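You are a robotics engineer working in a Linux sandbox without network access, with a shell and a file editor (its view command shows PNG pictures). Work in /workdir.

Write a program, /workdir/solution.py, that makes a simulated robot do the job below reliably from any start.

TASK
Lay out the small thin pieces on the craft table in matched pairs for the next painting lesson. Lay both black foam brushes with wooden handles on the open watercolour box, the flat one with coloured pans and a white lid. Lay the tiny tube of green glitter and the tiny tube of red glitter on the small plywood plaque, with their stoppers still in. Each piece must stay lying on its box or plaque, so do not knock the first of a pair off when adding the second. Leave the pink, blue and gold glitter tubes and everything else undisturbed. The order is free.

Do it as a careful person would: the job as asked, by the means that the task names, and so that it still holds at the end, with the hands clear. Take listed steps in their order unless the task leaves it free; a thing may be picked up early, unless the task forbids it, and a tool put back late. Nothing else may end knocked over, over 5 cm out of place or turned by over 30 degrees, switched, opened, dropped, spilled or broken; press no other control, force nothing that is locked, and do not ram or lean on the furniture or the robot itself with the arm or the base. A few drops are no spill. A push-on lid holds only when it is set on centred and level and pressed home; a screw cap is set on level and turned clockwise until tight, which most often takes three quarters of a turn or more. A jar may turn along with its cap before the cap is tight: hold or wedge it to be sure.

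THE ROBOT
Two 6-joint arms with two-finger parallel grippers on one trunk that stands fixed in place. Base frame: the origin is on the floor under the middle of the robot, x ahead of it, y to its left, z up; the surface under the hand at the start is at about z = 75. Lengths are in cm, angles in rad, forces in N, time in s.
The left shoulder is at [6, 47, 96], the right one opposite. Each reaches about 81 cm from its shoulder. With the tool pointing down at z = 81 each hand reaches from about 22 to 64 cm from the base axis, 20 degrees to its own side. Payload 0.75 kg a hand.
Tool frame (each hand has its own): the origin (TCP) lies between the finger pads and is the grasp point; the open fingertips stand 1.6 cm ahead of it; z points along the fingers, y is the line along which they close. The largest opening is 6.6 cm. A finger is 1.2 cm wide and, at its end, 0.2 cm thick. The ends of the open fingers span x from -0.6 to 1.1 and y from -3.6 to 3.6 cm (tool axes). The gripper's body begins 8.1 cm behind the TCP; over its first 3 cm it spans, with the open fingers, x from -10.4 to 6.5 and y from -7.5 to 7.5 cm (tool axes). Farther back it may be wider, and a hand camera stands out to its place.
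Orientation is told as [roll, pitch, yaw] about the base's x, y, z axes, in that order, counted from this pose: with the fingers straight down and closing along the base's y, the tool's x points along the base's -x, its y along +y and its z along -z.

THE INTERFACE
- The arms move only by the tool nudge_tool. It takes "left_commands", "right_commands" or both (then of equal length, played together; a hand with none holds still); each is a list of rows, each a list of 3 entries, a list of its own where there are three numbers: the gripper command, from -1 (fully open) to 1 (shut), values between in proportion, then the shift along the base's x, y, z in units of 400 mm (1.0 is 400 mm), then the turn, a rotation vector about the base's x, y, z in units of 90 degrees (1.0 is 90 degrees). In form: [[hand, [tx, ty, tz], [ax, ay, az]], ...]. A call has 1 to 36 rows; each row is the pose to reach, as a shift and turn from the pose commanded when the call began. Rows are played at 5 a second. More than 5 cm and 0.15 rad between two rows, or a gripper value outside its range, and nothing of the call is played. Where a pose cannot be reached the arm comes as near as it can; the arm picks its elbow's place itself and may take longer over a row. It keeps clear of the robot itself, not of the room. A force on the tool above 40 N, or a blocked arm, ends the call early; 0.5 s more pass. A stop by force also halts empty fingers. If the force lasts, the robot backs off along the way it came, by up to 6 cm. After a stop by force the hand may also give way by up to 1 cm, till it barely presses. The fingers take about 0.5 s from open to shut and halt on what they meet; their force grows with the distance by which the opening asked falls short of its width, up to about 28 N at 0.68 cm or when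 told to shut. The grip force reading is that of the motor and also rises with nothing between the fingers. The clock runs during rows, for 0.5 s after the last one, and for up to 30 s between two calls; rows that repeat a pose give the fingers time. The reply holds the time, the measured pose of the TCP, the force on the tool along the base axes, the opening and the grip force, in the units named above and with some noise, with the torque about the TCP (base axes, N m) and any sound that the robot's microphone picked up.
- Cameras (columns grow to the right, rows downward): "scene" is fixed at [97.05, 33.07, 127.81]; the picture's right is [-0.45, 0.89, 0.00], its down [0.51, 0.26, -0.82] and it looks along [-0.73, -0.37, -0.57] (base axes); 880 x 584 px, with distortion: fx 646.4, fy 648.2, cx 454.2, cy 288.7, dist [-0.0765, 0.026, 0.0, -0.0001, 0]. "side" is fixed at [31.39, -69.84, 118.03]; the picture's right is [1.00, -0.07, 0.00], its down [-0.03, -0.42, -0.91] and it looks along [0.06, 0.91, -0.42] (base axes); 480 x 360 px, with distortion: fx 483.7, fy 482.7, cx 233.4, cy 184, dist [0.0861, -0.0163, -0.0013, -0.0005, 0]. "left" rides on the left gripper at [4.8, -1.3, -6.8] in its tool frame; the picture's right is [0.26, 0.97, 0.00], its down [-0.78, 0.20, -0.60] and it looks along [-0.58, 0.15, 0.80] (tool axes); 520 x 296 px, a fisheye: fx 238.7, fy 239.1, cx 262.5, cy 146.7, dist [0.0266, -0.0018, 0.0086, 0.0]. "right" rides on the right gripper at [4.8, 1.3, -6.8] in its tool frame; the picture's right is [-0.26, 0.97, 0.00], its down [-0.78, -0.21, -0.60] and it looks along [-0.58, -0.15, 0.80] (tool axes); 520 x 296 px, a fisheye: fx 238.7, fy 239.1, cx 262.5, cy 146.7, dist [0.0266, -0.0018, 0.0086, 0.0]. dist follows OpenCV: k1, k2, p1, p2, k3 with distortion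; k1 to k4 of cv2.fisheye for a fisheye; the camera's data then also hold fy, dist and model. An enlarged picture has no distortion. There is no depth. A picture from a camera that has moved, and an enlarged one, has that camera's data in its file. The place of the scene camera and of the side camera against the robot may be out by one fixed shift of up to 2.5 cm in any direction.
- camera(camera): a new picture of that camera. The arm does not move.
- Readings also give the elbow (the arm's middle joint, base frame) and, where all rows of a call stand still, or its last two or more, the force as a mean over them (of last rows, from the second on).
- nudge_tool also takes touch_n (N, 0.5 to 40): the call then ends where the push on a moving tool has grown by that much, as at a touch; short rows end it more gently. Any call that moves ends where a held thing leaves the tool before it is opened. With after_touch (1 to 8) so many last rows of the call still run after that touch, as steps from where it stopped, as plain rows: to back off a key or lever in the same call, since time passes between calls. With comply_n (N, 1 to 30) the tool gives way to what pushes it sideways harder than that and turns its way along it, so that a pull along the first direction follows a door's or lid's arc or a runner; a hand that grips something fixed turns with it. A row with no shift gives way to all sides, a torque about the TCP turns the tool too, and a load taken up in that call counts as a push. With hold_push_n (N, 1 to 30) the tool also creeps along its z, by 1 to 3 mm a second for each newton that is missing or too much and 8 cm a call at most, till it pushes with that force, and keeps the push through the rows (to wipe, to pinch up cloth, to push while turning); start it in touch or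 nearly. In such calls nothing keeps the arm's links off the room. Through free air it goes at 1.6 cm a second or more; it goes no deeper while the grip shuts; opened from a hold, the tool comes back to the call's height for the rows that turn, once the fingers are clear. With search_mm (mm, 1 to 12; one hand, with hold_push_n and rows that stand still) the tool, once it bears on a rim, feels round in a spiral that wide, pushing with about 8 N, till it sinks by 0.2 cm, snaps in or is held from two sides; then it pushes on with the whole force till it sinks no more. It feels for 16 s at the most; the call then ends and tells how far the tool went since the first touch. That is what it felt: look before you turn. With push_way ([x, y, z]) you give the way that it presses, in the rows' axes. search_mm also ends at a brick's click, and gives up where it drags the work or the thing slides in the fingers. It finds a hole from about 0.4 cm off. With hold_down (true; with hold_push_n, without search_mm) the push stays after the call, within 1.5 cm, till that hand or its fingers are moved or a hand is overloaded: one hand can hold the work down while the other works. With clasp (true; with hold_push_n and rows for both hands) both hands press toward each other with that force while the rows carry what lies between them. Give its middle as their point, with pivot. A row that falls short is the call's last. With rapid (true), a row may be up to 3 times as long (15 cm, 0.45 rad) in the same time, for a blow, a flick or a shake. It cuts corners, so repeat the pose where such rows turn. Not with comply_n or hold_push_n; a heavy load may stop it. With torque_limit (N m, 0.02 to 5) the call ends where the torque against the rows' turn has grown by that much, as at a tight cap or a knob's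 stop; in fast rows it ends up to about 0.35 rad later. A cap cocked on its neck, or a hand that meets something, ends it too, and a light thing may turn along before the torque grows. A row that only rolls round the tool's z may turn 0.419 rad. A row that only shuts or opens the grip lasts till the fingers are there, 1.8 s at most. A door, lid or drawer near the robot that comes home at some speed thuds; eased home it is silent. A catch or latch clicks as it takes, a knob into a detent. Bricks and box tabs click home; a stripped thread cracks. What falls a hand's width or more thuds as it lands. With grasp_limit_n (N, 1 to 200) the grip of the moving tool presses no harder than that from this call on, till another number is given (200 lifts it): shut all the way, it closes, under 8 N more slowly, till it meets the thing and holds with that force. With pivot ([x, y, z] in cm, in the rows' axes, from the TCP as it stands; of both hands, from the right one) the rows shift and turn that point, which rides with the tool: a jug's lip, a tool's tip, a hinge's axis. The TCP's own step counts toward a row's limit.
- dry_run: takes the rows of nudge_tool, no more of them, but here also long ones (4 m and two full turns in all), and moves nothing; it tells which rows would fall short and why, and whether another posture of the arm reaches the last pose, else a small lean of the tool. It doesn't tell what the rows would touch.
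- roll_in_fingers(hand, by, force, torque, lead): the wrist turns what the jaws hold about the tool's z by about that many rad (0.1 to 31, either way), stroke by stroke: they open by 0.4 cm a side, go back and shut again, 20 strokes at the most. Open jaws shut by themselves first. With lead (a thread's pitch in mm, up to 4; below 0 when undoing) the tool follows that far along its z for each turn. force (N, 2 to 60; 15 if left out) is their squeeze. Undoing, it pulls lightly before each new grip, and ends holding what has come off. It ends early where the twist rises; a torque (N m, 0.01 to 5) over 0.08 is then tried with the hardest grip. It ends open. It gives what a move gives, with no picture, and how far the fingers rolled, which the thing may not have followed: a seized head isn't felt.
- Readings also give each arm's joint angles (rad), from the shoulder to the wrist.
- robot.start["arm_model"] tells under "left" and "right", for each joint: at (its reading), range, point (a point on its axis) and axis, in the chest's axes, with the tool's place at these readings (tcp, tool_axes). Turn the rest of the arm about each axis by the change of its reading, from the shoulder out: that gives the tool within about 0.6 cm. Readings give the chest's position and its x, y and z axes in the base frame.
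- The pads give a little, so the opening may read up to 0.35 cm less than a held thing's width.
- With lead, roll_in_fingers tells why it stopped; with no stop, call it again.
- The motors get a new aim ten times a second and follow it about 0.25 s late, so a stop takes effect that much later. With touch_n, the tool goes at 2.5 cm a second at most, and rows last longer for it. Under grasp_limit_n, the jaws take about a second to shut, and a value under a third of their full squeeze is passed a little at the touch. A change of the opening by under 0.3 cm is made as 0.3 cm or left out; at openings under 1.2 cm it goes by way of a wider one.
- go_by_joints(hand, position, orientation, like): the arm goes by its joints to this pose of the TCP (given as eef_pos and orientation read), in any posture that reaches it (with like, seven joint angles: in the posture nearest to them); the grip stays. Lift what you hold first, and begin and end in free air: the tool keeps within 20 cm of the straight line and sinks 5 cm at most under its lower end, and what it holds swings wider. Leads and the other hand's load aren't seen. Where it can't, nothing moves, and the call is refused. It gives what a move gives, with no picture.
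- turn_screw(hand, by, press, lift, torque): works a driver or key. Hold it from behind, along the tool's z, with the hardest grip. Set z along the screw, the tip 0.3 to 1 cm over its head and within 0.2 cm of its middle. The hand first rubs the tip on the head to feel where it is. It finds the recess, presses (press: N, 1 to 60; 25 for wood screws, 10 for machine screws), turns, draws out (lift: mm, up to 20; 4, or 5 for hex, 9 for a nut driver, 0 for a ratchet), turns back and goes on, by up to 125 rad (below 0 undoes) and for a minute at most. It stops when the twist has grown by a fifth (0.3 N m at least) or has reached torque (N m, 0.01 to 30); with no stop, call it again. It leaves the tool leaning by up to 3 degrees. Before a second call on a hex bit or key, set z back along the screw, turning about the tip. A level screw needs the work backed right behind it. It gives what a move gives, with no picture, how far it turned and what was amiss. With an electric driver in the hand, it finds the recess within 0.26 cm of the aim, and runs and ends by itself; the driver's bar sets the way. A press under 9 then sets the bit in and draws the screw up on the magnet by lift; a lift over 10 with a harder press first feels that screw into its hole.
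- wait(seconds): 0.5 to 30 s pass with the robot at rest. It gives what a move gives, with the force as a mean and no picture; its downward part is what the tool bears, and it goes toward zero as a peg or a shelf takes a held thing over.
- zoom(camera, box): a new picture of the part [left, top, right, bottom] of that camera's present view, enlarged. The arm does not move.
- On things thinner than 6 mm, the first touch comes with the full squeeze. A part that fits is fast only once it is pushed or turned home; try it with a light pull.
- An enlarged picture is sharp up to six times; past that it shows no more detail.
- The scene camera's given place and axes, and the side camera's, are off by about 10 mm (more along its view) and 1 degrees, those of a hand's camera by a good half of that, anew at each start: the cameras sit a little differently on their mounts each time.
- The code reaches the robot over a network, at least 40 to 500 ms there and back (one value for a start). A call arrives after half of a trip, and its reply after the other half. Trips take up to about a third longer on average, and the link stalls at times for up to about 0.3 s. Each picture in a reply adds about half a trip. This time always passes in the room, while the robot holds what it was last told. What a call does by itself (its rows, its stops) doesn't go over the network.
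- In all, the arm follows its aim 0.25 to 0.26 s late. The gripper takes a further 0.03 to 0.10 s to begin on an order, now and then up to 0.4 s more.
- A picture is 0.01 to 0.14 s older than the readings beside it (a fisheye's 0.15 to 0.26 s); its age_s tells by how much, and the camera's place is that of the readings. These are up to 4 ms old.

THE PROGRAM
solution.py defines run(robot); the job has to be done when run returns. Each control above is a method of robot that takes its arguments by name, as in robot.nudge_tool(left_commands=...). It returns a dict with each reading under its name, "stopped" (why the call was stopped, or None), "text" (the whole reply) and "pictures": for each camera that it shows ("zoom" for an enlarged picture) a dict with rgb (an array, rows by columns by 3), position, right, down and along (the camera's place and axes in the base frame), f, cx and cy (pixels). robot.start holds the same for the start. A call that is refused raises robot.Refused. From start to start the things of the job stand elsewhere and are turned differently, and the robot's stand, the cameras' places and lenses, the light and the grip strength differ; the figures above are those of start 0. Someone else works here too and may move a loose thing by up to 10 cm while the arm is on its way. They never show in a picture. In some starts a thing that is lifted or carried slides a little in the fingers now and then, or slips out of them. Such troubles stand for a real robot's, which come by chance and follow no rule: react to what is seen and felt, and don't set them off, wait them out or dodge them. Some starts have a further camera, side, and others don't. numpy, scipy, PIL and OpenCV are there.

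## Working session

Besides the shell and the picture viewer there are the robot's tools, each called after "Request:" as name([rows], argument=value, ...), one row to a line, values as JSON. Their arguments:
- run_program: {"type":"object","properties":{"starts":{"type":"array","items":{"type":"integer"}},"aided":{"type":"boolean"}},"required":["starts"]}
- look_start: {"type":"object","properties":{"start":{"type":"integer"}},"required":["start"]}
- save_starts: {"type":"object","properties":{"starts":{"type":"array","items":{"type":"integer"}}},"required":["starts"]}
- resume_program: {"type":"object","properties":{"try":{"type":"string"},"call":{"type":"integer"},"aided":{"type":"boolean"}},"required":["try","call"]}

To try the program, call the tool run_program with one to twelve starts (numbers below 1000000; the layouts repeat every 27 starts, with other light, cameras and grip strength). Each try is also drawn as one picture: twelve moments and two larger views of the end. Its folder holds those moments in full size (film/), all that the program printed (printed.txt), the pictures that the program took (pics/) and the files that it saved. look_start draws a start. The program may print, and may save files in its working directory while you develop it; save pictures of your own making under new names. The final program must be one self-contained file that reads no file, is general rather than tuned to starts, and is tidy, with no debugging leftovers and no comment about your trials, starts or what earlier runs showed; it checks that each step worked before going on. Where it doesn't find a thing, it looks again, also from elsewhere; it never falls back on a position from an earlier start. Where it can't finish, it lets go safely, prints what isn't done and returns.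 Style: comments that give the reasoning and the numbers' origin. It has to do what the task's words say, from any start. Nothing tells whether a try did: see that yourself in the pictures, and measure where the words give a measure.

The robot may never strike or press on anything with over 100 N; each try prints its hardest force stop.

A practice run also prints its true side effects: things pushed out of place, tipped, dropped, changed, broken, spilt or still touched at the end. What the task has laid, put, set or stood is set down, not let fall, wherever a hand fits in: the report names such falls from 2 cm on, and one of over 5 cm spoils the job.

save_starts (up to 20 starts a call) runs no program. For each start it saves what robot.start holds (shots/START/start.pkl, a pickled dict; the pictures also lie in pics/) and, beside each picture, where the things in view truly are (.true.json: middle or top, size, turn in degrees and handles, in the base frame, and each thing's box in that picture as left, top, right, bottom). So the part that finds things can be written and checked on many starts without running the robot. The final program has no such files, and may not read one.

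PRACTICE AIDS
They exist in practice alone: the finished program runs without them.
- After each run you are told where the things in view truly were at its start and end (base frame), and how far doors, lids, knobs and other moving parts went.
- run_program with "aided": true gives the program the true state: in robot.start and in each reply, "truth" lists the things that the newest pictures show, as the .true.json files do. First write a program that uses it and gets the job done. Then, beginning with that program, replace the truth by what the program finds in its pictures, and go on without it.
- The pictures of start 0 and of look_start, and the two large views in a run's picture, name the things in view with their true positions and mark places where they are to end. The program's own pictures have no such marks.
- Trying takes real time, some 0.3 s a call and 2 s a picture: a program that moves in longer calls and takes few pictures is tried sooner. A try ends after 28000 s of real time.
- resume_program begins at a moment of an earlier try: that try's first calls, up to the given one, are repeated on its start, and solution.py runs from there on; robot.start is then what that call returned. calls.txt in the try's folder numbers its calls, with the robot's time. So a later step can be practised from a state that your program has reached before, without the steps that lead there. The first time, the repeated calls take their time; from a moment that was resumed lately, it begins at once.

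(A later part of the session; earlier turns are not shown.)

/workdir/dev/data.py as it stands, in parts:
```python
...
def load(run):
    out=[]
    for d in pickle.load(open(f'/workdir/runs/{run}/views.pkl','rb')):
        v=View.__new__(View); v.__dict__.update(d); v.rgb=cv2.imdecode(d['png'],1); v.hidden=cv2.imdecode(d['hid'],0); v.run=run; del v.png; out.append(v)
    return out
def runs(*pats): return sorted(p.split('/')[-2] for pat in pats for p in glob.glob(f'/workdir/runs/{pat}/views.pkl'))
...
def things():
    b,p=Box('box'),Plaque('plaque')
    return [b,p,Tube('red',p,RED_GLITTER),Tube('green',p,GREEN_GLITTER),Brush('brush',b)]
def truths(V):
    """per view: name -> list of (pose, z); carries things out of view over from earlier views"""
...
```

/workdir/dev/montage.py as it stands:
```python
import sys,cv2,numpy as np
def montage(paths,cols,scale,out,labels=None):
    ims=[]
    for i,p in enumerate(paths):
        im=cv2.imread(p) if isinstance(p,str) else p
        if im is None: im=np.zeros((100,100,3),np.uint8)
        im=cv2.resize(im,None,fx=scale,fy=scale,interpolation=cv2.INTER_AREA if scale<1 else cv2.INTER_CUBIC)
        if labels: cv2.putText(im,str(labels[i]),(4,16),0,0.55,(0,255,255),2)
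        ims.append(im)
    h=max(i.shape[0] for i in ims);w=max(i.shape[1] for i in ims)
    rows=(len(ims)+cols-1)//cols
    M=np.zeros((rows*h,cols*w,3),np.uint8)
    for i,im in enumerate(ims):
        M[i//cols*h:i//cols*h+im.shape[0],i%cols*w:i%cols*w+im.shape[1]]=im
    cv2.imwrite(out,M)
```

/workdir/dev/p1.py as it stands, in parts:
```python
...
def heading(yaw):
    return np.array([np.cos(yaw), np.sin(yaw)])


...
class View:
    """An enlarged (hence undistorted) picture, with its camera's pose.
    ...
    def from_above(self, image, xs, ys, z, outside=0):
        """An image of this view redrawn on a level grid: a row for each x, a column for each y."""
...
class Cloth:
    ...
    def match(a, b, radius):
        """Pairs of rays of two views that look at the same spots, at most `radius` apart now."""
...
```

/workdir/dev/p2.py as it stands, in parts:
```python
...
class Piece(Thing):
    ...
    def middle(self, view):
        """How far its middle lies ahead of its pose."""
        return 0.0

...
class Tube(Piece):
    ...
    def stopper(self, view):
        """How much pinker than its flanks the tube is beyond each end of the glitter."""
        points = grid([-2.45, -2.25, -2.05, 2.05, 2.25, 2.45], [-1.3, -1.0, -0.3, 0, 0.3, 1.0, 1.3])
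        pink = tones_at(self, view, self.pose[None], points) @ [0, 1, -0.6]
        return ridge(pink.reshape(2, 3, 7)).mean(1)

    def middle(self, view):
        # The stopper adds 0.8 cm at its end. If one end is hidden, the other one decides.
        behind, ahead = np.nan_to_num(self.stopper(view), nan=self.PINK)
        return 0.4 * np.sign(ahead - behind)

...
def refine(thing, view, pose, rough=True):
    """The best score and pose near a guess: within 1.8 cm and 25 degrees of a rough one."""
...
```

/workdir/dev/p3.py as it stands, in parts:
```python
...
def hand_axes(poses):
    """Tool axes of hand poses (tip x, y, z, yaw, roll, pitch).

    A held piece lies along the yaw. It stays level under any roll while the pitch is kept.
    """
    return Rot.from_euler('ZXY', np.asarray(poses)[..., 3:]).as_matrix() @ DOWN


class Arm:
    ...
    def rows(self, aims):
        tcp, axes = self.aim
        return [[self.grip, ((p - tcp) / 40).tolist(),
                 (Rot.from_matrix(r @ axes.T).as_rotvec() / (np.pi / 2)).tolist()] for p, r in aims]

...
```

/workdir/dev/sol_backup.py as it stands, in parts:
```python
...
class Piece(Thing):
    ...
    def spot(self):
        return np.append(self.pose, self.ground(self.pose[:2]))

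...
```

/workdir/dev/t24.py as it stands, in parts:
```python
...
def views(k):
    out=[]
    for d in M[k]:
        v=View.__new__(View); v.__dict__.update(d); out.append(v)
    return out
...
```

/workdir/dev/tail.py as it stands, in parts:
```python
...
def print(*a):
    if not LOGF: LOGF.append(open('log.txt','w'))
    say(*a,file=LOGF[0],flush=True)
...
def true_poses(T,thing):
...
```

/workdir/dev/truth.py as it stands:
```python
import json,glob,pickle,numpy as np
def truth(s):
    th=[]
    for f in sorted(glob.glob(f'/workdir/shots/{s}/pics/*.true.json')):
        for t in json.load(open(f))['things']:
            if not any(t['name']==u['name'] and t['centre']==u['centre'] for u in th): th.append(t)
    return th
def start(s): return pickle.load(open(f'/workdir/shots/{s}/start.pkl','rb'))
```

Request:
run_program(starts=[1000,1001,1002,1003,1004,1005,1006])

```text
start 1000: the program ran to its end; ended at 239 s after 122 calls; force stops 0; side effects: none; picture: runs/021_start1000/film.png
truly, at the start (base frame, cm): foam brush middle [31.0, 7.7, 75.6], turned -99.0 degrees; paint box middle [48.5, 12.3, 75.8], turned -103.0 degrees; foam brush middle [28.1, 22.2, 75.6], turned 136.0 degrees; glitter tube middle [35.6, -5.1, 75.6], turned -170.0 degrees; plywood plaque middle [52.5, -6.3, 75.3], turned -44.0 degrees; glitter tube middle [34.7, -15.1, 75.6], turned 165.0 degrees; stopper middle [36.3, -7.3, 75.7], turned -170.0 degrees; stopper middle [34.3, -17.4, 75.7], turned 165.0 degrees; lemon yellow marker cap middle [63.0, -20.7, 83.8], turned -175.0 degrees; white marker cap middle [63.7, -18.1, 83.9], turned 165.0 degrees; grey marker cap middle [64.3, -23.6, 84.5], turned -116.0 degrees; pale pink marker cap middle [66.1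, -16.4, 84.0], turned 7.0 degrees; cotton boll middle [59.8, -26.2, 79.1], turned -180.0 degrees; royal blue marker cap middle [66.5, -21.4, 85.8], turned 3.0 degrees; bunny tail middle [60.4, -27.7, 79.9], turned -180.0 degrees; small cotton boll middle [58.7, -29.1, 78.8], turned 180.0 degrees
truly, at the end (base frame, cm): foam brush middle [44.1, 13.3, 77.0], turned -103.0 degrees; paint box middle [48.5, 12.3, 75.8], turned -104.0 degrees; foam brush middle [47.5, 13.2, 77.1], turned 79.0 degrees; glitter tube middle [51.8, -4.6, 76.2], turned 101.0 degrees; plywood plaque middle [52.5, -6.3, 75.3], turned -44.0 degrees; glitter tube middle [52.6, -7.4, 76.2], turned -76.0 degrees; white paint jar lid middle [53.0, 42.0, 79.7], turned -90.0 degrees; sponge middle [52.5, 29.0, 76.6]; white paint jar middle [53.0, 42.0, 77.5], turned -90.0 degrees; statice sprig middle [59.1, -30.1, 79.3], turned 180.0 degrees; small cotton boll middle [58.7, -29.1, 78.8], turned 180.0 degrees; pink paint jar lid middle [53.0, 50.0, 79.7], turned -90.0 degrees; bunny tail middle [60.4, -27.7, 79.9], turned -180.0 degrees; cotton boll middle [59.8, -26.2, 79.1], turned -180.0 degrees; pink paint jar middle [53.0, 50.0, 77.5], turned -90.0 degrees; dried flower pot middle [61.2, -28.8, 77.0], turned 180.0 degrees
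Both brushes lie on the watercolour box and both tubes on the plaque.

start 1001: the program ran to its end; ended at 283 s after 142 calls; force stops 0; side effects: none; picture: runs/021_start1001/film.png
truly, at the start (base frame, cm): foam brush middle [26.1, 1.3, 75.6], turned -59.0 degrees; paint box middle [45.2, 5.6, 75.8], turned 87.0 degrees; foam brush middle [34.2, 25.2, 75.6], turned 85.0 degrees; glitter tube middle [30.6, -10.1, 75.6], turned -170.0 degrees; plywood plaque middle [48.6, -22.8, 75.3], turned 16.0 degrees; glitter tube middle [29.7, -20.2, 75.6], turned 165.0 degrees; sponge middle [47.5, 24.0, 76.6]; stopper middle [31.3, -12.3, 75.7], turned -170.0 degrees; stopper middle [29.3, -22.4, 75.7], turned 165.0 degrees; white paint jar lid middle [48.0, 37.0, 79.7], turned -90.0 degrees; white paint jar middle [48.0, 37.0, 77.5], turned -90.0 degrees; white marker cap middle [58.7, -23.1, 83.9], turned 165.0 degrees; lemon yellow marker cap middle [58.0, -25.7, 83.8], turned -175.0 degrees; stopper middle [62.2, 15.5, 76.0], turned -57.0 degrees; pale pink marker cap middle [61.1, -21.4, 84.0], turned 7.0 degrees; grey marker cap middle [59.3, -28.6, 84.5], turned -116.0 degrees
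truly, at the end (base frame, cm): foam brush middle [47.1, 5.5, 77.0], turned 89.0 degrees; paint box middle [45.2, 5.6, 75.8], turned 87.0 degrees; foam brush middle [50.3, 5.1, 77.0], turned -93.0 degrees; glitter tube middle [49.0, -21.0, 76.2], turned 37.0 degrees; plywood plaque middle [48.6, -22.8, 75.3], turned 16.0 degrees; glitter tube middle [46.9, -23.1, 76.2], turned -150.0 degrees; white paint jar lid middle [48.0, 37.0, 79.7], turned -90.0 degrees; white paint jar middle [48.0, 37.0, 77.5], turned -90.0 degrees; sponge middle [47.5, 24.0, 76.6]; pink paint jar lid middle [48.0, 45.0, 79.7], turned -90.0 degrees; stopper middle [48.2, -25.0, 76.3], turned -150.0 degrees; small cotton boll middle [53.7, -34.1, 78.8], turned 180.0 degrees; statice sprig middle [54.1, -35.1, 79.3], turned 180.0 degrees; bunny tail middle [55.4, -32.7, 79.9], turned 180.0 degrees; cotton boll middle [54.8, -31.3, 79.1], turned 180.0 degrees; pink paint jar middle [48.0, 45.0, 77.5], turned -90.0 degrees
Both brushes lie on the watercolour box and both tubes on the plaque.

start 1002: the program ran to its end; ended at 228 s after 121 calls; force stops 0; side effects: none; picture: runs/021_start1002/film.png
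truly, at the start (base frame, cm): foam brush middle [28.4, 8.1, 75.6], turned 163.0 degrees; paint box middle [45.9, 5.4, 75.8], turned 89.0 degrees; foam brush middle [36.2, 29.5, 75.6], turned 17.0 degrees; glitter tube middle [35.6, -10.1, 75.6], turned -170.0 degrees; plywood plaque middle [54.0, -22.8, 75.3], turned 28.0 degrees; glitter tube middle [34.7, -20.1, 75.6], turned 165.0 degrees; stopper middle [34.3, -22.4, 75.7], turned 165.0 degrees; lemon yellow marker cap middle [63.0, -25.7, 83.8], turned -175.0 degrees; stopper middle [36.3, -12.3, 75.7], turned -170.0 degrees; white marker cap middle [63.7, -23.1, 83.9], turned 165.0 degrees; grey marker cap middle [64.3, -28.6, 84.5], turned -116.0 degrees; cotton boll middle [59.8, -31.2, 79.1], turned -180.0 degrees; bunny tail middle [60.4, -32.7, 79.9], turned -180.0 degrees; small cotton boll middle [58.7, -34.1, 78.8], turned 180.0 degrees; statice sprig middle [59.1, -35.1, 79.3], turned 180.0 degrees; royal blue marker cap middle [66.5, -26.4, 85.8], turned 3.0 degrees
truly, at the end (base frame, cm): foam brush middle [47.6, 5.4, 77.0], turned 89.0 degrees; paint box middle [45.9, 5.4, 75.8], turned 88.0 degrees; foam brush middle [51.3, 4.9, 77.1], turned -89.0 degrees; glitter tube middle [52.3, -23.7, 76.2], turned -142.0 degrees; plywood plaque middle [54.0, -22.8, 75.3], turned 28.0 degrees; glitter tube middle [55.3, -22.4, 76.2], turned -143.0 degrees; white paint jar lid middle [53.0, 37.0, 79.7], turned -90.0 degrees; white paint jar middle [53.0, 37.0, 77.5], turned -90.0 degrees; pink paint jar lid middle [53.0, 45.0, 79.7], turned -90.0 degrees; sponge middle [52.5, 24.0, 76.6]; stopper middle [53.8, -25.4, 76.3], turned -142.0 degrees; pink paint jar middle [53.0, 45.0, 77.5], turned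 -90.0 degrees; small cotton boll middle [58.7, -34.1, 78.8], turned 180.0 degrees; statice sprig middle [59.1, -35.1, 79.3], turned 180.0 degrees; bunny tail middle [60.4, -32.7, 79.9], turned -180.0 degrees; cotton boll middle [59.8, -31.2, 79.1], turned -180.0 degrees
Both brushes lie on the watercolour box and both tubes on the plaque.

start 1003: the program ran to its end; ended at 328 s after 152 calls; force stops 0; side effects: none; picture: runs/021_start1003/film.png
truly, at the start (base frame, cm): foam brush middle [41.3, 6.1, 75.6], turned -89.0 degrees; paint box middle [53.7, 0.4, 75.8], turned 176.0 degrees; foam brush middle [31.5, 13.6, 75.6], turned -117.0 degrees; glitter tube middle [40.6, -15.1, 75.6], turned -170.0 degrees; plywood plaque middle [55.2, -13.9, 75.3], turned -138.0 degrees; glitter tube middle [39.7, -25.2, 75.6], turned 165.0 degrees; stopper middle [39.3, -27.4, 75.7], turned 165.0 degrees; stopper middle [41.2, -17.3, 75.7], turned -170.0 degrees; sponge middle [57.5, 19.0, 76.6]; lemon yellow marker cap middle [68.0, -30.7, 83.8], turned -175.0 degrees; white marker cap middle [68.7, -28.1, 83.9], turned 165.0 degrees; grey marker cap middle [69.3, -33.6, 84.5], turned -116.0 degrees; pale pink marker cap middle [71.1, -26.4, 84.0], turned 7.0 degrees; royal blue marker cap middle [71.5, -31.4, 85.8], turned 3.0 degrees; cotton boll middle [64.8, -36.3, 79.1], turned 180.0 degrees; bunny tail middle [65.4, -37.7, 79.9], turned 180.0 degrees
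truly, at the end (base frame, cm): foam brush middle [52.4, 2.2, 77.1], turned -2.0 degrees; paint box middle [53.7, 0.4, 75.8], turned 176.0 degrees; foam brush middle [52.7, 5.6, 77.0], turned 177.0 degrees; glitter tube middle [55.2, -14.9, 76.2], turned -98.0 degrees; plywood plaque middle [55.2, -13.9, 75.3], turned -138.0 degrees; glitter tube middle [55.5, -11.9, 76.2], turned 89.0 degrees; white paint jar lid middle [58.0, 32.0, 79.7], turned -90.0 degrees; pink paint jar lid middle [58.0, 40.0, 79.7], turned -90.0 degrees; white paint jar middle [58.0, 32.0, 77.5], turned -90.0 degrees; pink paint jar middle [58.0, 40.0, 77.5], turned -90.0 degrees; sponge middle [57.5, 19.0, 76.6]; small cotton boll middle [63.7, -39.1, 78.8], turned 180.0 degrees; statice sprig middle [64.1, -40.1, 79.3], turned 180.0 degrees; stopper middle [57.5, -15.0, 76.3], turned -98.0 degrees; cotton boll middle [64.8, -36.3, 79.1], turned 180.0 degrees; bunny tail middle [65.4, -37.7, 79.9], turned 180.0 degrees
Both brushes lie on the watercolour box and both tubes on the plaque.

start 1004: the program ran to its end; ended at 272 s after 144 calls; force stops 0; side effects: none; picture: runs/021_start1004/film.png
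truly, at the start (base frame, cm): foam brush middle [26.2, 2.4, 75.6], turned -92.0 degrees; paint box middle [49.3, 7.8, 75.8], turned 80.0 degrees; foam brush middle [28.8, 13.3, 75.6], turned 171.0 degrees; glitter tube middle [35.6, -10.1, 75.6], turned -170.0 degrees; plywood plaque middle [51.9, -10.8, 75.3], turned -18.0 degrees; glitter tube middle [34.7, -20.2, 75.6], turned 165.0 degrees; stopper middle [36.3, -12.3, 75.7], turned -170.0 degrees; stopper middle [34.3, -22.4, 75.7], turned 165.0 degrees; sponge middle [52.5, 24.0, 76.6]; lemon yellow marker cap middle [63.0, -25.7, 83.8], turned -175.0 degrees; white marker cap middle [63.7, -23.1, 83.9], turned 165.0 degrees; white paint jar lid middle [53.0, 37.0, 79.7], turned -90.0 degrees; grey marker cap middle [64.3, -28.6, 84.5], turned -116.0 degrees; pale pink marker cap middle [66.1, -21.4, 84.0], turned 7.0 degrees; cotton boll middle [59.8, -31.3, 79.1], turned 180.0 degrees; royal blue marker cap middle [66.5, -26.4, 85.8], turned 3.0 degrees
truly, at the end (base frame, cm): foam brush middle [54.4, 7.9, 77.0], turned -98.0 degrees; paint box middle [49.3, 7.8, 75.8], turned 80.0 degrees; foam brush middle [51.0, 8.1, 77.0], turned 80.0 degrees; glitter tube middle [51.5, -12.3, 76.2], turned 96.0 degrees; plywood plaque middle [51.9, -10.8, 75.3], turned -18.0 degrees; glitter tube middle [50.3, -9.2, 76.2], turned -83.0 degrees; white paint jar lid middle [53.0, 37.0, 79.7], turned -90.0 degrees; white paint jar middle [53.0, 37.0, 77.5], turned -90.0 degrees; pink paint jar lid middle [53.0, 45.0, 79.7], turned -90.0 degrees; sponge middle [52.5, 24.0, 76.6]; pink paint jar middle [53.0, 45.0, 77.5], turned -90.0 degrees; small cotton boll middle [58.7, -34.1, 78.8], turned 180.0 degrees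; statice sprig middle [59.1, -35.1, 79.3], turned 180.0 degrees; bunny tail middle [60.4, -32.7, 79.9], turned 180.0 degrees; cotton boll middle [59.8, -31.3, 79.1], turned 180.0 degrees; seed head middle [60.6, -35.4, 79.4], turned 180.0 degrees
Both brushes lie on the watercolour box and both tubes on the plaque.

start 1005: the program ran to its end; ended at 228 s after 125 calls; force stops 0; side effects: none; picture: runs/021_start1005/film.png
truly, at the start (base frame, cm): foam brush middle [27.2, 3.6, 75.6], turned -142.0 degrees; paint box middle [50.7, 6.3, 75.8], turned 3.0 degrees; foam brush middle [29.5, 21.0, 75.6], turned -56.0 degrees; glitter tube middle [35.6, -10.1, 75.6], turned -170.0 degrees; plywood plaque middle [48.6, -15.9, 75.3], turned -172.0 degrees; glitter tube middle [34.7, -20.2, 75.6], turned 165.0 degrees; sponge middle [52.5, 24.0, 76.6]; stopper middle [34.3, -22.4, 75.7], turned 165.0 degrees; stopper middle [36.3, -12.3, 75.7], turned -170.0 degrees; white paint jar lid middle [53.0, 37.0, 79.7], turned -90.0 degrees; white paint jar middle [53.0, 37.0, 77.5], turned -90.0 degrees; lemon yellow marker cap middle [63.0, -25.7, 83.8], turned -175.0 degrees; white marker cap middle [63.7, -23.1, 83.9], turned 165.0 degrees; grey marker cap middle [64.3, -28.6, 84.5], turned -116.0 degrees; pink paint jar lid middle [53.0, 45.0, 79.7], turned -90.0 degrees; cotton boll middle [59.8, -31.3, 79.1], turned 180.0 degrees
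truly, at the end (base frame, cm): foam brush middle [50.1, 1.4, 77.0], turned 0.0 degrees; paint box middle [50.7, 6.3, 75.8], turned 3.0 degrees; foam brush middle [50.5, 4.7, 77.0], turned -177.0 degrees; glitter tube middle [49.5, -14.0, 76.2], turned -118.0 degrees; plywood plaque middle [48.6, -15.9, 75.3], turned -172.0 degrees; glitter tube middle [48.6, -17.3, 76.2], turned -118.0 degrees; white paint jar lid middle [53.0, 37.0, 79.7], turned -90.0 degrees; white paint jar middle [53.0, 37.0, 77.5], turned -90.0 degrees; sponge middle [52.5, 24.0, 76.6]; pink paint jar lid middle [53.0, 45.0, 79.7], turned -90.0 degrees; small cotton boll middle [58.7, -34.1, 78.8], turned 180.0 degrees; statice sprig middle [59.1, -35.1, 79.3], turned 180.0 degrees; stopper middle [50.7, -18.2, 76.3], turned -118.0 degrees; pink paint jar middle [53.0, 45.0, 77.5], turned -90.0 degrees; bunny tail middle [60.4, -32.7, 79.9], turned 180.0 degrees; cotton boll middle [59.8, -31.3, 79.1], turned 180.0 degrees
Both brushes lie on the watercolour box and both tubes on the plaque.

start 1006: the program ran to its end; ended at 313 s after 147 calls; force stops 0; side effects: none; picture: runs/021_start1006/film.png
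truly, at the start (base frame, cm): foam brush middle [27.1, 5.3, 75.6], turned 45.0 degrees; paint box middle [47.9, 0.8, 75.8], turned 5.0 degrees; foam brush middle [37.2, 19.1, 75.6], turned -110.0 degrees; glitter tube middle [35.6, -10.1, 75.6], turned -170.0 degrees; plywood plaque middle [48.5, -18.2, 75.3], turned 124.0 degrees; glitter tube middle [34.7, -20.1, 75.6], turned 165.0 degrees; stopper middle [34.3, -22.4, 75.7], turned 165.0 degrees; lemon yellow marker cap middle [63.0, -25.7, 83.8], turned -175.0 degrees; white marker cap middle [63.7, -23.1, 83.9], turned 165.0 degrees; sponge middle [52.5, 24.0, 76.6]; stopper middle [36.3, -12.3, 75.7], turned -170.0 degrees; grey marker cap middle [64.3, -28.6, 84.5], turned -116.0 degrees; cotton boll middle [59.8, -31.2, 79.1], turned -180.0 degrees; royal blue marker cap middle [66.5, -26.4, 85.8], turned 3.0 degrees; pale pink marker cap middle [66.1, -21.4, 84.0], turned 7.0 degrees; bunny tail middle [60.4, -32.7, 79.9], turned -180.0 degrees
truly, at the end (base frame, cm): foam brush middle [48.5, -4.7, 77.1], turned 4.0 degrees; paint box middle [47.9, 0.6, 75.8], turned 5.0 degrees; foam brush middle [48.3, -1.2, 77.0], turned -175.0 degrees; glitter tube middle [48.2, -19.6, 76.2], turned 71.0 degrees; plywood plaque middle [48.5, -18.2, 75.3], turned 124.0 degrees; glitter tube middle [48.8, -16.5, 76.2], turned -106.0 degrees; white paint jar lid middle [53.0, 37.0, 79.7], turned -90.0 degrees; stopper middle [46.0, -19.1, 76.3], turned 71.0 degrees; white paint jar middle [53.0, 37.0, 77.5], turned -90.0 degrees; sponge middle [52.5, 24.0, 76.6]; pink paint jar lid middle [53.0, 45.0, 79.7], turned -90.0 degrees; small cotton boll middle [58.7, -34.1, 78.8], turned 180.0 degrees; statice sprig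 middle [59.1, -35.1, 79.3], turned 180.0 degrees; stopper middle [51.0, -16.9, 76.3], turned -106.0 degrees; pink paint jar middle [53.0, 45.0, 77.5], turned -90.0 degrees; bunny tail middle [60.4, -32.7, 79.9], turned -180.0 degrees
Both brushes lie on the watercolour box and both tubes on the plaque.
```

```bash
cd /workdir/runs/021_start1000; ls pics | tail -8; ls pics | wc -l; ls film; cat pics/$(ls pics | grep json | tail -1) | head -c 900; tail -5 calls.txt | cut -c1-200
```

```text
140_zoom.json
140_zoom.png
142_zoom.json
142_zoom.png
148_zoom.json
148_zoom.png
150_zoom.json
150_zoom.png
112
00_0s.png
01_16s.png
02_27s.png
03_56s.png
04_74s.png
05_86s.png
06_104s.png
07_118s.png
08_148s.png
09_181s.png
10_205s.png
11_239s.png
{"position": [87.47, -21.28, 132.44], "right": [0.4181, 0.9084, 0.0], "down": [0.5641, -0.2596, -0.7839], "along": [-0.712, 0.3278, -0.6209], "f": 695.2, "cx": 400.3, "cy": 239.6, "age_s": 0.026}118 230.3 s nudge_tool
119 232.3 s nudge_tool
120 232.5 s zoom
121 238.3 s nudge_tool
122 238.6 s zoom
```

```bash
cd /workdir/dev; cat > endview.py <<'E'
"""For each unaided run: the closest late view of the plaque and of the box (found with the detectors)."""
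from data import *
import json,os
from truth import truth
ims=[];labs=[]
for d in sorted(glob.glob('/workdir/runs/'+sys.argv[1])):
    s=int(d.split('start')[1]); P=[]
    for f in sorted(glob.glob(d+'/pics/*_zoom.json')):
        j=json.load(open(f)); j['rgb']=cv2.imread(f[:-4]+'png'); P.append(View(j))
    T=truth(s%27)
    over=dict(a.split('=') for a in sys.argv[3:])
    for name,half in(('plywood plaque',6.5),('paint box',10)):
        c=np.array([t for t in T if t['name']==name][0]['centre'],float)
        if f'{s}{name[:2]}' in over: c[:2]=eval(over[f'{s}{name[:2]}'])
        hand=[v for v in P if v.rgb.shape[0]==v.rgb.shape[1]]
        # last hand view taken near the support, after the fingers had risen
        near=[i for i,v in enumerate(hand) if np.linalg.norm(v.place[:2]-c[:2])<12 and 86<v.place[2]<96]
        v=hand[near[-1]] if near else P[-1]
        xs=np.linspace(c[0]+half,c[0]-half,300); ys=np.linspace(c[1]+half,c[1]-half,300)
        ims.append(v.from_above(v.rgb,xs,ys,76.2)); labs.append(s)
montage(ims,6,0.85,'/workdir/view/'+sys.argv[2],labs)
E
python endview.py '021*' e021.png
```

```text
(no output)
```

View /workdir/view/e021.png

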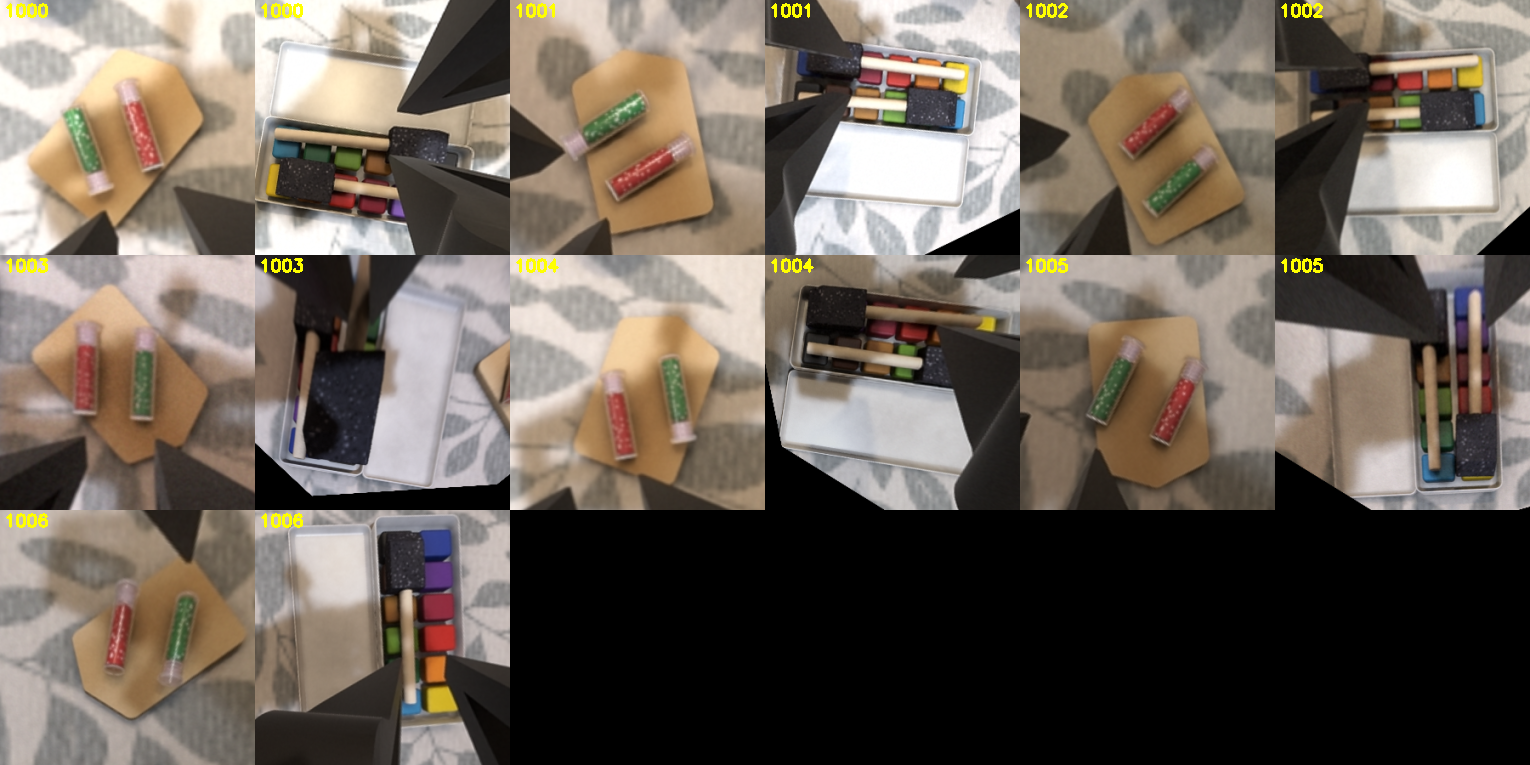

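```bash
cd /workdir/dev; cat > t28.py <<'E'
from data import *
import re
num=lambda s:np.array(s.split(),float)
TH=things()
for run in runs('01[5-7]*','020*'):
    V=pickle.load(open(f'/workdir/runs/{run}/views.pkl','rb')); L=open(f'/workdir/runs/{run}/log.txt').read().split('\n'); msg=[]
    for i,l in enumerate(L):
        if l.startswith('PLAN'): name=l.split()[1]; g0=num(re.findall(r'\[(.*?)\]',l)[0])
        if l.startswith('grasp [') : g=num(re.findall(r'\[(.*?)\]',l)[0])
        if l.startswith('   aim ['): spot=num(re.findall(r'\[(.*?)\]',l)[0])
        if 'see plaque OK' in l: pq=num(re.findall(r'\[(.*?)\]',l)[1])
        if l.startswith('laid') and name in('red','green') and spot[3]>75.1:
            n=int(l.split()[1]); a=[v for v in V if v['n']<=n][-1]; v=[v for v in V if v['n']>n][0]
            tp=true_poses(v['truth'],TH[1]); tt=true_poses(v['truth'],TH[2])
            if not tp or not tt: continue
            tp=tp[0][0]; loc=lambda p,f:np.array([(p[:2]-f[:2])@heading(f[2]),(p[:2]-f[:2])@heading(f[2]+np.pi/2),p[2]-f[2]])
            s=loc(spot,pq); q=min([loc(p,tp) for p,t in tt],key=lambda q:np.linalg.norm(q[:2]-s[:2])); e=loc(q,s); sg=np.sign(np.cos(e[2]))
            msg.append(f"{name[0]} g{g[3]*sg:+.2f} along {e[0]*sg:+.2f} across {e[1]:+.2f} pitch {g[2]*np.cos(g[0])*sg:+.2f}")
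    print(run[4:],' | '.join(msg))
E
python t28.py
```

```text
start138 g g-0.58 along +0.46 across +0.55 pitch +0.42 | r g-0.16 along +0.01 across -0.22 pitch -0.42
start140 g g-0.43 along +0.79 across -0.07 pitch +0.42 | r g-0.31 along -0.34 across +0.00 pitch -0.42
start141 r g-0.38 along +0.22 across -0.08 pitch -0.28 | g g-0.31 along +0.18 across +0.06 pitch -0.42
start143 g g-0.46 along +1.02 across -0.30 pitch +0.42 | r g-0.26 along -0.37 across +0.07 pitch -0.43
start144 r g-0.35 along +0.16 across -0.08 pitch -0.42 | g g-0.43 along +0.25 across +0.09 pitch -0.43
start145 r g-0.35 along -0.11 across -0.18 pitch -0.42 | g g-0.74 along +0.47 across +0.13 pitch +0.29
start148 r g-0.37 along -0.05 across -0.11 pitch -0.28 | g g-0.63 along +0.02 across -0.10 pitch +0.28
start150 r g-0.42 along -0.17 across -0.08 pitch -0.42 | g g-0.64 along +0.40 across +0.01 pitch +0.28
start151 g g-0.40 along -0.10 across -0.52 pitch +0.42 | g g-0.51 along +0.27 across +0.51 pitch +0.56 | r g-0.66 along +0.13 across +0.10 pitch +0.42
start153 r g-0.30 along +0.06 across +0.07 pitch -0.42 | g g-0.59 along +0.48 across -0.14 pitch +0.28
start154 g g+0.26 along +1.19 across -0.04 pitch +0.28 | r g-0.34 along -0.06 across -0.20 pitch -0.42
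start155 r g-0.34 along -0.07 across -0.19 pitch -0.42 | g g-0.54 along +0.10 across -0.18 pitch +0.28
start146 r g-0.40 along +0.04 across -0.26 pitch -0.42 | g g-0.37 along -0.17 across -0.14 pitch -0.42
start147 g g+0.39 along +0.76 across -0.09 pitch +0.28 | r g-0.36 along +0.03 across -0.31 pitch -0.43
start156 g g-0.58 along +0.39 across -0.00 pitch +0.28 | r g-0.42 along -0.27 across +0.01 pitch -0.42
start158 g g-0.56 along +0.52 across -0.03 pitch +0.28 | r g-0.28 along +0.06 across -0.13 pitch -0.43
start159 r g-0.32 along -0.19 across -0.31 pitch -0.14 | g g-0.52 along -0.25 across +0.09 pitch -0.00
start160 r g-0.32 along +0.23 across -0.05 pitch -0.42 | g g-0.34 along +0.36 across +0.02 pitch +0.28
start161 r g-0.42 along +0.06 across -0.01 pitch -0.42 | g g-0.32 along -0.10 across +0.01 pitch -0.43
start187 r g-0.34 along -0.17 across -0.28 pitch -0.42 | g g-0.58 along +0.45 across +0.01 pitch +0.28
start191 g g-0.59 along +0.58 across +0.25 pitch +0.28 | r g-0.42 along -0.26 across -0.40 pitch -0.42
start192 g g-0.33 along +0.41 across -0.10 pitch +0.28 | r g-0.37 along -0.01 across -0.05 pitch -0.42
start193 g g-0.32 along -0.04 across +0.02 pitch -0.42 | r g-0.40 along -0.06 across -0.03 pitch -0.42
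start194 g g-0.58 along +0.26 across -0.16 pitch +0.42 | r g-0.24 along -0.09 across -0.02 pitch -0.42
start195 r g-0.26 along +0.17 across +0.06 pitch -0.28 | g g-0.62 along -0.19 across +0.11 pitch +0.28
start196 r g-0.33 along -0.12 across -0.15 pitch -0.42 | g g-0.48 along +0.27 across -0.29 pitch +0.27
```

```bash
cd /workdir/dev; cat > t29.py <<'E'
from data import *
import re
num=lambda s:np.array(s.split(),float)
TH=things(); rows=[]
for run in runs('01[5-7]*','020*'):
    V=load(run); TR=truths(V); L=open(f'/workdir/runs/{run}/log.txt').read().split('\n'); off={}
    for i,l in enumerate(L):
        m=re.match(r'     see (red|green).* OK .*vs truth \[(.*?)\]',l)
        if m and m[1] not in off: off[m[1]]=num(m[2])
    seq=[]
    for v,tr in zip(V,TR):
        if v.tag=='fetch' and v.side!='scene':
            for th in TH[2:4]:
                p,z=tr[th.name][0]; P=v.hand; d=(np.append(p[:2]+off[th.name],z)-P[:3])@hand_axes(P)
                if np.hypot(*d[:2])<1.6 and z<75.7 and d[2]>.6 and p[0]<42 and abs(np.sin(p[2]-P[3]))<.2:
                    q=p+[*off[th.name],0]; s=refine(th,v,q,False); th.pose=s.pose; e=(s.pose-q)[:2]
                    rows.append((int(d[2]>2.4)+int(d[2]>5.5),np.cos(P[3]-p[2]),P[5],e@heading(p[2]),e@heading(p[2]+np.pi/2),s.score,*th.stopper(v),th.middle(v)))
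R=np.array(rows); pickle.dump(R,open('along.pkl','wb'))
for h in(2,1,0):
    for c in(-1,1):
        for pit in(-1,1):
            r=R[(R[:,0]==h)&(R[:,1]*c>0)&(R[:,2]*pit>0)]
            if len(r): print('height',h,'dir',c,'pitch',pit,len(r),'along',r[:,3].mean().round(2),r[:,3].std().round(2),'across',r[:,4].mean().round(2),r[:,4].std().round(2),'score',r[:,5].mean().round(2),'stop',np.nanmean(r[:,6:8],0),'nan',np.isnan(r[:,6:8]).sum(0),'wrong',(r[:,8]<=0).sum())
E
python t29.py
```

```text
height 2 dir -1 pitch -1 19 along -0.36 0.12 across 0.04 0.05 score 0.76 stop [-0.    0.07] nan [0 0] wrong 0
height 2 dir -1 pitch 1 30 along -0.13 0.07 across 0.05 0.05 score 0.73 stop [-0.    0.11] nan [0 0] wrong 0
height 2 dir 1 pitch 1 3 along -0.04 0.29 across 0.0 0.0 score 0.73 stop [-0.01  0.1 ] nan [0 0] wrong 0
height 1 dir -1 pitch -1 19 along -0.45 0.08 across 0.06 0.05 score 0.73 stop [0.   0.08] nan [0 0] wrong 0
height 1 dir -1 pitch 1 30 along -0.16 0.08 across 0.08 0.04 score 0.71 stop [0.   0.11] nan [3 0] wrong 1
height 1 dir 1 pitch 1 3 along -0.02 0.3 across -0.0 0.01 score 0.72 stop [-0.   0.1] nan [0 0] wrong 0
height 0 dir -1 pitch -1 19 along -0.49 0.05 across 0.02 0.06 score 0.6 stop [0.   0.07] nan [2 0] wrong 1
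height 0 dir -1 pitch 1 30 along -0.17 0.08 across 0.08 0.05 score 0.67 stop [0.01 0.11] nan [4 0] wrong 0
height 0 dir 1 pitch 1 3 along -0.08 0.25 across 0.01 0.01 score 0.62 stop [-0.01  0.11] nan [0 0] wrong 0
```

```bash
cd /workdir/dev; cat > t30.py <<'E'
from data import *
TH=things()
for run in runs('009*','01*','020*'):
    V=pickle.load(open(f'/workdir/runs/{run}/views.pkl','rb')); msg=[]; last=None
    if 'FAULT' in open(f'/workdir/runs/{run}/log.txt').read(): continue
    for v in V:
        if v.get('side')=='scene' or 'hand' not in v: continue
        P=v['hand']
        if v['tag']=='fetch': last=v; first=True
        if v['tag']=='lay' and last is not None and first:
            first=False
            for th in(TH[2],TH[4]):
                if (v['width']>1)!=(th is TH[2]): continue
                r=[]
                for w in(last,v):
                    c=true_poses(w['truth'],th); H=w['hand']
                    if not c: break
                    p,t=min(c,key=lambda c:np.linalg.norm(c[0][:2]-H[:2])); d=np.array(t['centre'])-H[:3]
                    r.append([d[:2]@heading(H[3]),d[2],t['tilt']])
                if len(r)==2:
                    e=np.subtract(r[1],r[0])
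                    if abs(e[0])<3: msg.append(f"{th.name[0]} {e[0]:+.1f} {e[1]:+.1f} {e[2]:+.0f}"+('*' if th is TH[2] and(abs(e[0])>.5 or abs(e[1])>.3 or abs(e[2])>6) else ''))
    print(run,' | '.join(msg))
E
python t30.py 2>&1 | tail -50
```

```text
009_start111 r -0.9 +0.2 +0* | r -0.5 +0.2 -1* | b -0.7 +0.0 +14 | b +0.9 +0.1 +20
009_start112 r -0.0 +0.0 +1 | r +0.0 +0.1 +0 | b -0.1 -0.4 +18 | b -0.1 -0.0 +16
009_start113 r -0.7 +0.1 -2* | r +0.2 +0.0 -1 | b -0.5 -0.0 +19 | b -0.1 +0.0 +20
009_start117 r -0.0 +0.2 +0 | r -0.3 +0.1 -1 | b +0.0 +0.1 +5 | b +0.1 -0.1 +15
009_start119 r -0.2 +0.1 -1 | r -0.1 +0.1 -1 | b -0.1 -0.0 +7 | b -0.1 +0.0 +5
009_start120 r -0.1 +0.1 +2 | r -0.3 -0.1 +2 | b +0.4 -0.0 +8 | b +0.1 -0.1 +25
009_start127 r +0.2 +0.1 +0 | r +0.4 +0.0 +0 | b +0.1 -0.0 +15 | b -0.1 +0.0 +19
009_start129 r -0.4 -0.1 +1 | r -0.4 +0.1 +1 | b -0.0 +0.2 +12 | b -0.0 +0.0 +6
009_start133 r -0.7 +0.2 -1* | r -0.1 +0.1 +0 | b -0.6 +1.2 +26 | b -0.9 +0.1 +27
010_start109 r +0.1 +0.1 +0 | r +0.2 -0.0 +1 | b -0.0 +0.1 +1 | b -0.1 +0.0 +12
010_start115 r -0.3 -0.3 +8* | r +0.7 -0.1 +2* | b +0.5 +0.0 +19 | b -0.5 -0.1 +6
010_start130 r -0.1 +0.0 +0 | r -0.0 -0.1 +3 | b +0.2 +0.1 +5 | b +0.1 +0.0 +0 | b -0.2 -0.0 +14
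010_start17 r +0.3 +0.1 +1 | r +0.3 -0.0 +0 | b +0.5 +0.1 +6 | b +0.6 -0.0 +2 | b +0.4 -0.1 +13
010_start2 r +0.0 -0.1 +0 | r +0.1 +0.2 -1 | b +0.0 -0.1 +5 | r +0.0 +0.0 +0 | b +0.0 -0.2 +25
010_start54 r -0.2 +0.0 +0 | r +0.7 +0.0 +0* | b -0.7 +0.1 +1 | b +0.0 +0.1 +6
015_start138 r +0.4 +0.0 +0 | r -0.2 +0.1 +0 | b -0.2 +0.0 +14 | b +0.5 +0.1 +15
015_start140 r +0.2 +0.0 -1 | r -0.4 +0.0 -1 | b -0.6 +0.0 +19 | b -0.1 +0.0 +20
015_start141 r -0.3 +0.1 -1 | r -0.2 +0.1 +0 | b -0.1 +0.0 +12 | b +0.1 +0.0 +11
015_start143 r +0.2 +0.0 -1 | r -0.1 +0.2 +0 | b -0.2 +0.0 +7 | b -0.2 -0.0 +2
015_start144 r -0.1 +0.0 -1 | r -0.1 +0.0 -1 | b +0.1 +0.0 +0 | b -0.5 -0.0 +13
015_start145 r -0.3 +0.0 -3 | r -0.1 +0.0 -2 | b -0.1 +0.0 +14 | b -0.4 +0.0 +7
016_start148 r +0.2 -0.0 +1 | r -0.5 -0.0 +3* | b -0.1 +0.1 +13 | b +0.1 -0.1 +1
016_start150 r -0.1 +0.1 -1 | r -0.1 -0.0 +0 | b -0.1 +0.0 +6 | b +0.0 -0.1 +13
016_start151 r -0.2 +0.2 -2 | r -0.1 +0.0 +0 | r -0.3 +0.1 -3 | b -1.1 +0.0 +13 | b -0.0 +0.0 +1
016_start153 r -0.3 +0.0 +1 | r +0.1 -0.0 +1 | b +0.3 +0.1 +12 | b +0.2 +0.0 +21
016_start154 r -0.3 +0.1 -1 | r +0.4 -0.0 +0 | b -0.3 -0.1 +8 | b +0.0 +0.1 +15
016_start155 r -0.3 +0.2 +4 | r +0.7 +0.1 +1* | b -0.7 +0.1 +13 | b -0.1 +0.1 +5
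017_start146 r -0.2 +0.1 -1 | r -0.1 +0.1 -2 | b +0.0 +0.0 +27 | b +0.2 -0.1 +8
017_start147 r +0.6 +0.1 +0* | r -0.3 +0.1 +2 | b +0.3 -0.0 +15 | b -0.0 -0.0 -1 | b +0.1 -0.1 +4
017_start156 r -0.1 +0.0 +1 | r -0.5 +0.0 +2* | b +0.0 +0.1 +18 | b -0.2 -0.1 +2
017_start158 r -0.3 +0.0 -1 | r -0.5 +0.0 -2 | b +0.1 -0.1 +6 | b -0.3 +0.0 +19
017_start159 r -0.0 +0.1 +0 | r -0.2 -0.3 +6 | b +0.2 +0.2 +2 | b +0.1 +0.2 +5
017_start160 r -0.4 +0.2 -1 | r +0.2 +0.1 -1 | b +0.2 +0.2 +29 | b -0.8 -0.0 +28
017_start161 r -0.7 +0.0 +1* | r -0.3 +0.0 +0 | b +0.9 +0.0 +2 | b +0.7 +0.0 +2
020_start187 r +0.0 +0.1 +0 | r +1.5 +0.1 -2* | b -0.6 +0.1 +26 | b +0.7 +0.0 +27
020_start191 r +0.3 -0.0 +0 | r +0.1 +0.0 -1 | b -0.0 +0.0 +5 | b -0.1 -0.0 +20
020_start192 r +0.3 +0.1 +0 | r -0.2 +0.2 +0 | b -0.3 -0.1 +14 | b +0.5 +0.0 +21
020_start193 r +0.1 +0.0 +0 | r +0.0 +0.1 -1 | b -0.0 +0.0 +8 | b -0.3 -0.2 +9
020_start194 r +0.1 -0.1 +3 | r -0.5 +0.1 +0* | b -0.4 +0.1 +19 | b -0.1 -0.0 +19
020_start195 r -0.2 +0.0 +0 | r -0.0 +0.0 +0 | b -0.1 +0.0 +12 | b +0.3 -0.0 +19
020_start196 r +0.5 +0.1 +1 | r +0.1 +0.0 +1 | b -0.2 +0.1 +20 | b -0.2 -0.0 +5
```

```bash
cd /workdir/dev; cat > t31.py <<'E'
import glob,re,numpy as np
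np.set_printoptions(precision=2,suppress=True,linewidth=200)
num=lambda s:np.array(s.split(),float); rows=[]
for f in sorted(glob.glob('../runs/01[5-7]*/log.txt')+glob.glob('../runs/020*/log.txt')):
    off={}; name=None; state=0
    for l in open(f):
        m=re.match(r'     see (first|second).* OK \[.*?\] \[(.*?)\] vs truth \[(.*?)\]',l)
        if l.startswith('PLAN'): name=l.split()[1]; errs=[]; state=1; pre=dict(off)
        if m:
            if state==1: errs.append(num(m[3])); yaw=num(m[2])[2]
            else: off[m[1]]=num(m[3])
        if l.startswith('grasp [') and name in('first','second'): g=num(re.findall(r'\[(.*?)\]',l)[0]); state=2; w=float(l.split()[-1])
        elif l.startswith('grasp'): state=0
        if state==2 and l.startswith('   aim ['): pl=num(re.findall(r'\[(.*?)\]',l)[1])
        if state==2 and 'piece in hand' in l:
            h=np.array([np.cos(yaw),np.sin(yaw)]); b=(errs[-1]-pre[name])@h
            rows.append((g[3]+b,g[3],g[2]*np.cos(g[0]),pl[4]-g[1],g[4],w,float(l.split()[-1]))); state=0
R=np.array(rows); print(R[np.argsort(R[:,0])])
E
python t31.py
```

```text
[[-0.48  0.11  0.42  0.1   0.23  0.81  5.  ]
 [-0.26 -0.    0.57  0.23  0.14  0.81 15.  ]
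 [-0.21  0.03  0.15  0.24  0.45  0.78 13.  ]
 [-0.08  0.31  0.42  0.11  0.27  0.78  9.  ]
 [-0.06  0.21  0.14  0.34  0.48  0.8  20.  ]
 [-0.02  0.23  0.42  0.35  0.42  0.78 21.  ]
 [ 0.01  0.15  0.14 -0.22  0.36  0.77 13.  ]
 [ 0.02  0.25  0.28  0.    0.34  0.8   3.  ]
 [ 0.05 -0.09  0.13  0.23  0.45  0.81 14.  ]
 [ 0.05  0.11  0.42  0.11  0.26  0.81  8.  ]
 [ 0.06  0.03  0.29 -0.44  0.26  0.79 27.  ]
 [ 0.08  0.28  0.14  0.22  0.48  0.82 14.  ]
 [ 0.1   0.09  0.   -0.24  0.58  0.79 14.  ]
 [ 0.12  0.12  0.28  0.    0.5   0.83  3.  ]
 [ 0.12  0.13  0.15  0.    0.43  0.81  0.  ]
 [ 0.13  0.2  -0.29 -0.34  0.27  0.81 21.  ]
 [ 0.14  0.22  0.28 -0.18  0.23  0.8   0.  ]
 [ 0.15  0.44 -0.42  0.34  0.36  0.8  19.  ]
 [ 0.18  0.35  0.28  0.11  0.43  0.8   6.  ]
 [ 0.2   0.35 -0.    0.    0.51  0.83  2.  ]
 [ 0.21  0.27 -0.42  0.    0.27  0.8   2.  ]
 [ 0.21  0.3   0.28  0.24  0.37  0.8  13.  ]
 [ 0.25  0.21  0.    0.34  0.52  0.78 19.  ]
 [ 0.26  0.35  0.14 -0.12  0.47  0.79  6.  ]
 [ 0.26  0.32  0.28 -0.17  0.22  0.8   0.  ]
 [ 0.27  0.15  0.    0.11  0.57  0.79  8.  ]
 [ 0.28  0.3   0.14  0.34  0.42  0.81 20.  ]
 [ 0.29  0.39  0.    0.23  0.52  0.79 13.  ]
 [ 0.31  0.36 -0.42  0.    0.23  0.79  1.  ]
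 [ 0.32  0.34  0.14 -0.07  0.29  0.77  5.  ]
 [ 0.34  0.22 -0.   -0.23  0.48  0.8  13.  ]
 [ 0.36  0.34  0.28  0.11  0.34  0.78  8.  ]
 [ 0.36  0.47 -0.42 -0.11  0.37  0.78 14.  ]
 [ 0.39  0.2   0.42 -0.45  0.36  0.8  30.  ]
 [ 0.39  0.23  0.    0.34  0.59  0.77 20.  ]
 [ 0.41  0.24  0.42  0.23  0.3   0.78 14.  ]
 [ 0.41  0.36 -0.42  0.34  0.29  0.81 16.  ]
 [ 0.42  0.23  0.43 -0.45  0.38  0.77 27.  ]
 [ 0.42  0.48 -0.28 -0.01  0.35  0.78  2.  ]
 [ 0.43  0.19  0.42  0.22  0.36  0.77 13.  ]
 [ 0.44  0.43 -0.41 -0.11  0.36  0.78  5.  ]
 [ 0.44  0.31 -0.42  0.45  0.33  0.79 27.  ]
 [ 0.46  0.3   0.43 -0.11  0.33  0.79  7.  ]
 [ 0.46  0.4  -0.42  0.45  0.3   0.8  28.  ]
 [ 0.54  0.34 -0.56 -0.11  0.21  0.79  9.  ]
 [ 0.55  0.38  0.28 -0.07 -0.03  0.77  2.  ]
 [ 0.57  0.5  -0.28  0.34  0.31  0.82 19.  ]
 [ 0.6   0.57 -0.14 -0.34  0.47  0.81 22.  ]
 [ 0.62  0.54 -0.01  0.34  0.43  0.79 20.  ]
 [ 0.62  0.52 -0.14 -0.23  0.41  0.82 16.  ]
 [ 0.69  0.48 -0.43 -0.01  0.25  0.78  2.  ]
 [ 0.78  0.33 -0.42 -0.34  0.27  0.78 19.  ]
 [ 0.87  0.66 -0.29 -0.11  0.25  0.82  0.  ]
 [ 0.9   0.52 -0.42 -0.24  0.33  0.77 11.  ]
 [ 0.9   0.52 -0.57 -0.12  0.2   0.82  9.  ]
 [ 2.66  2.62 -0.42  0.11  0.29  0.78  5.  ]]
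```

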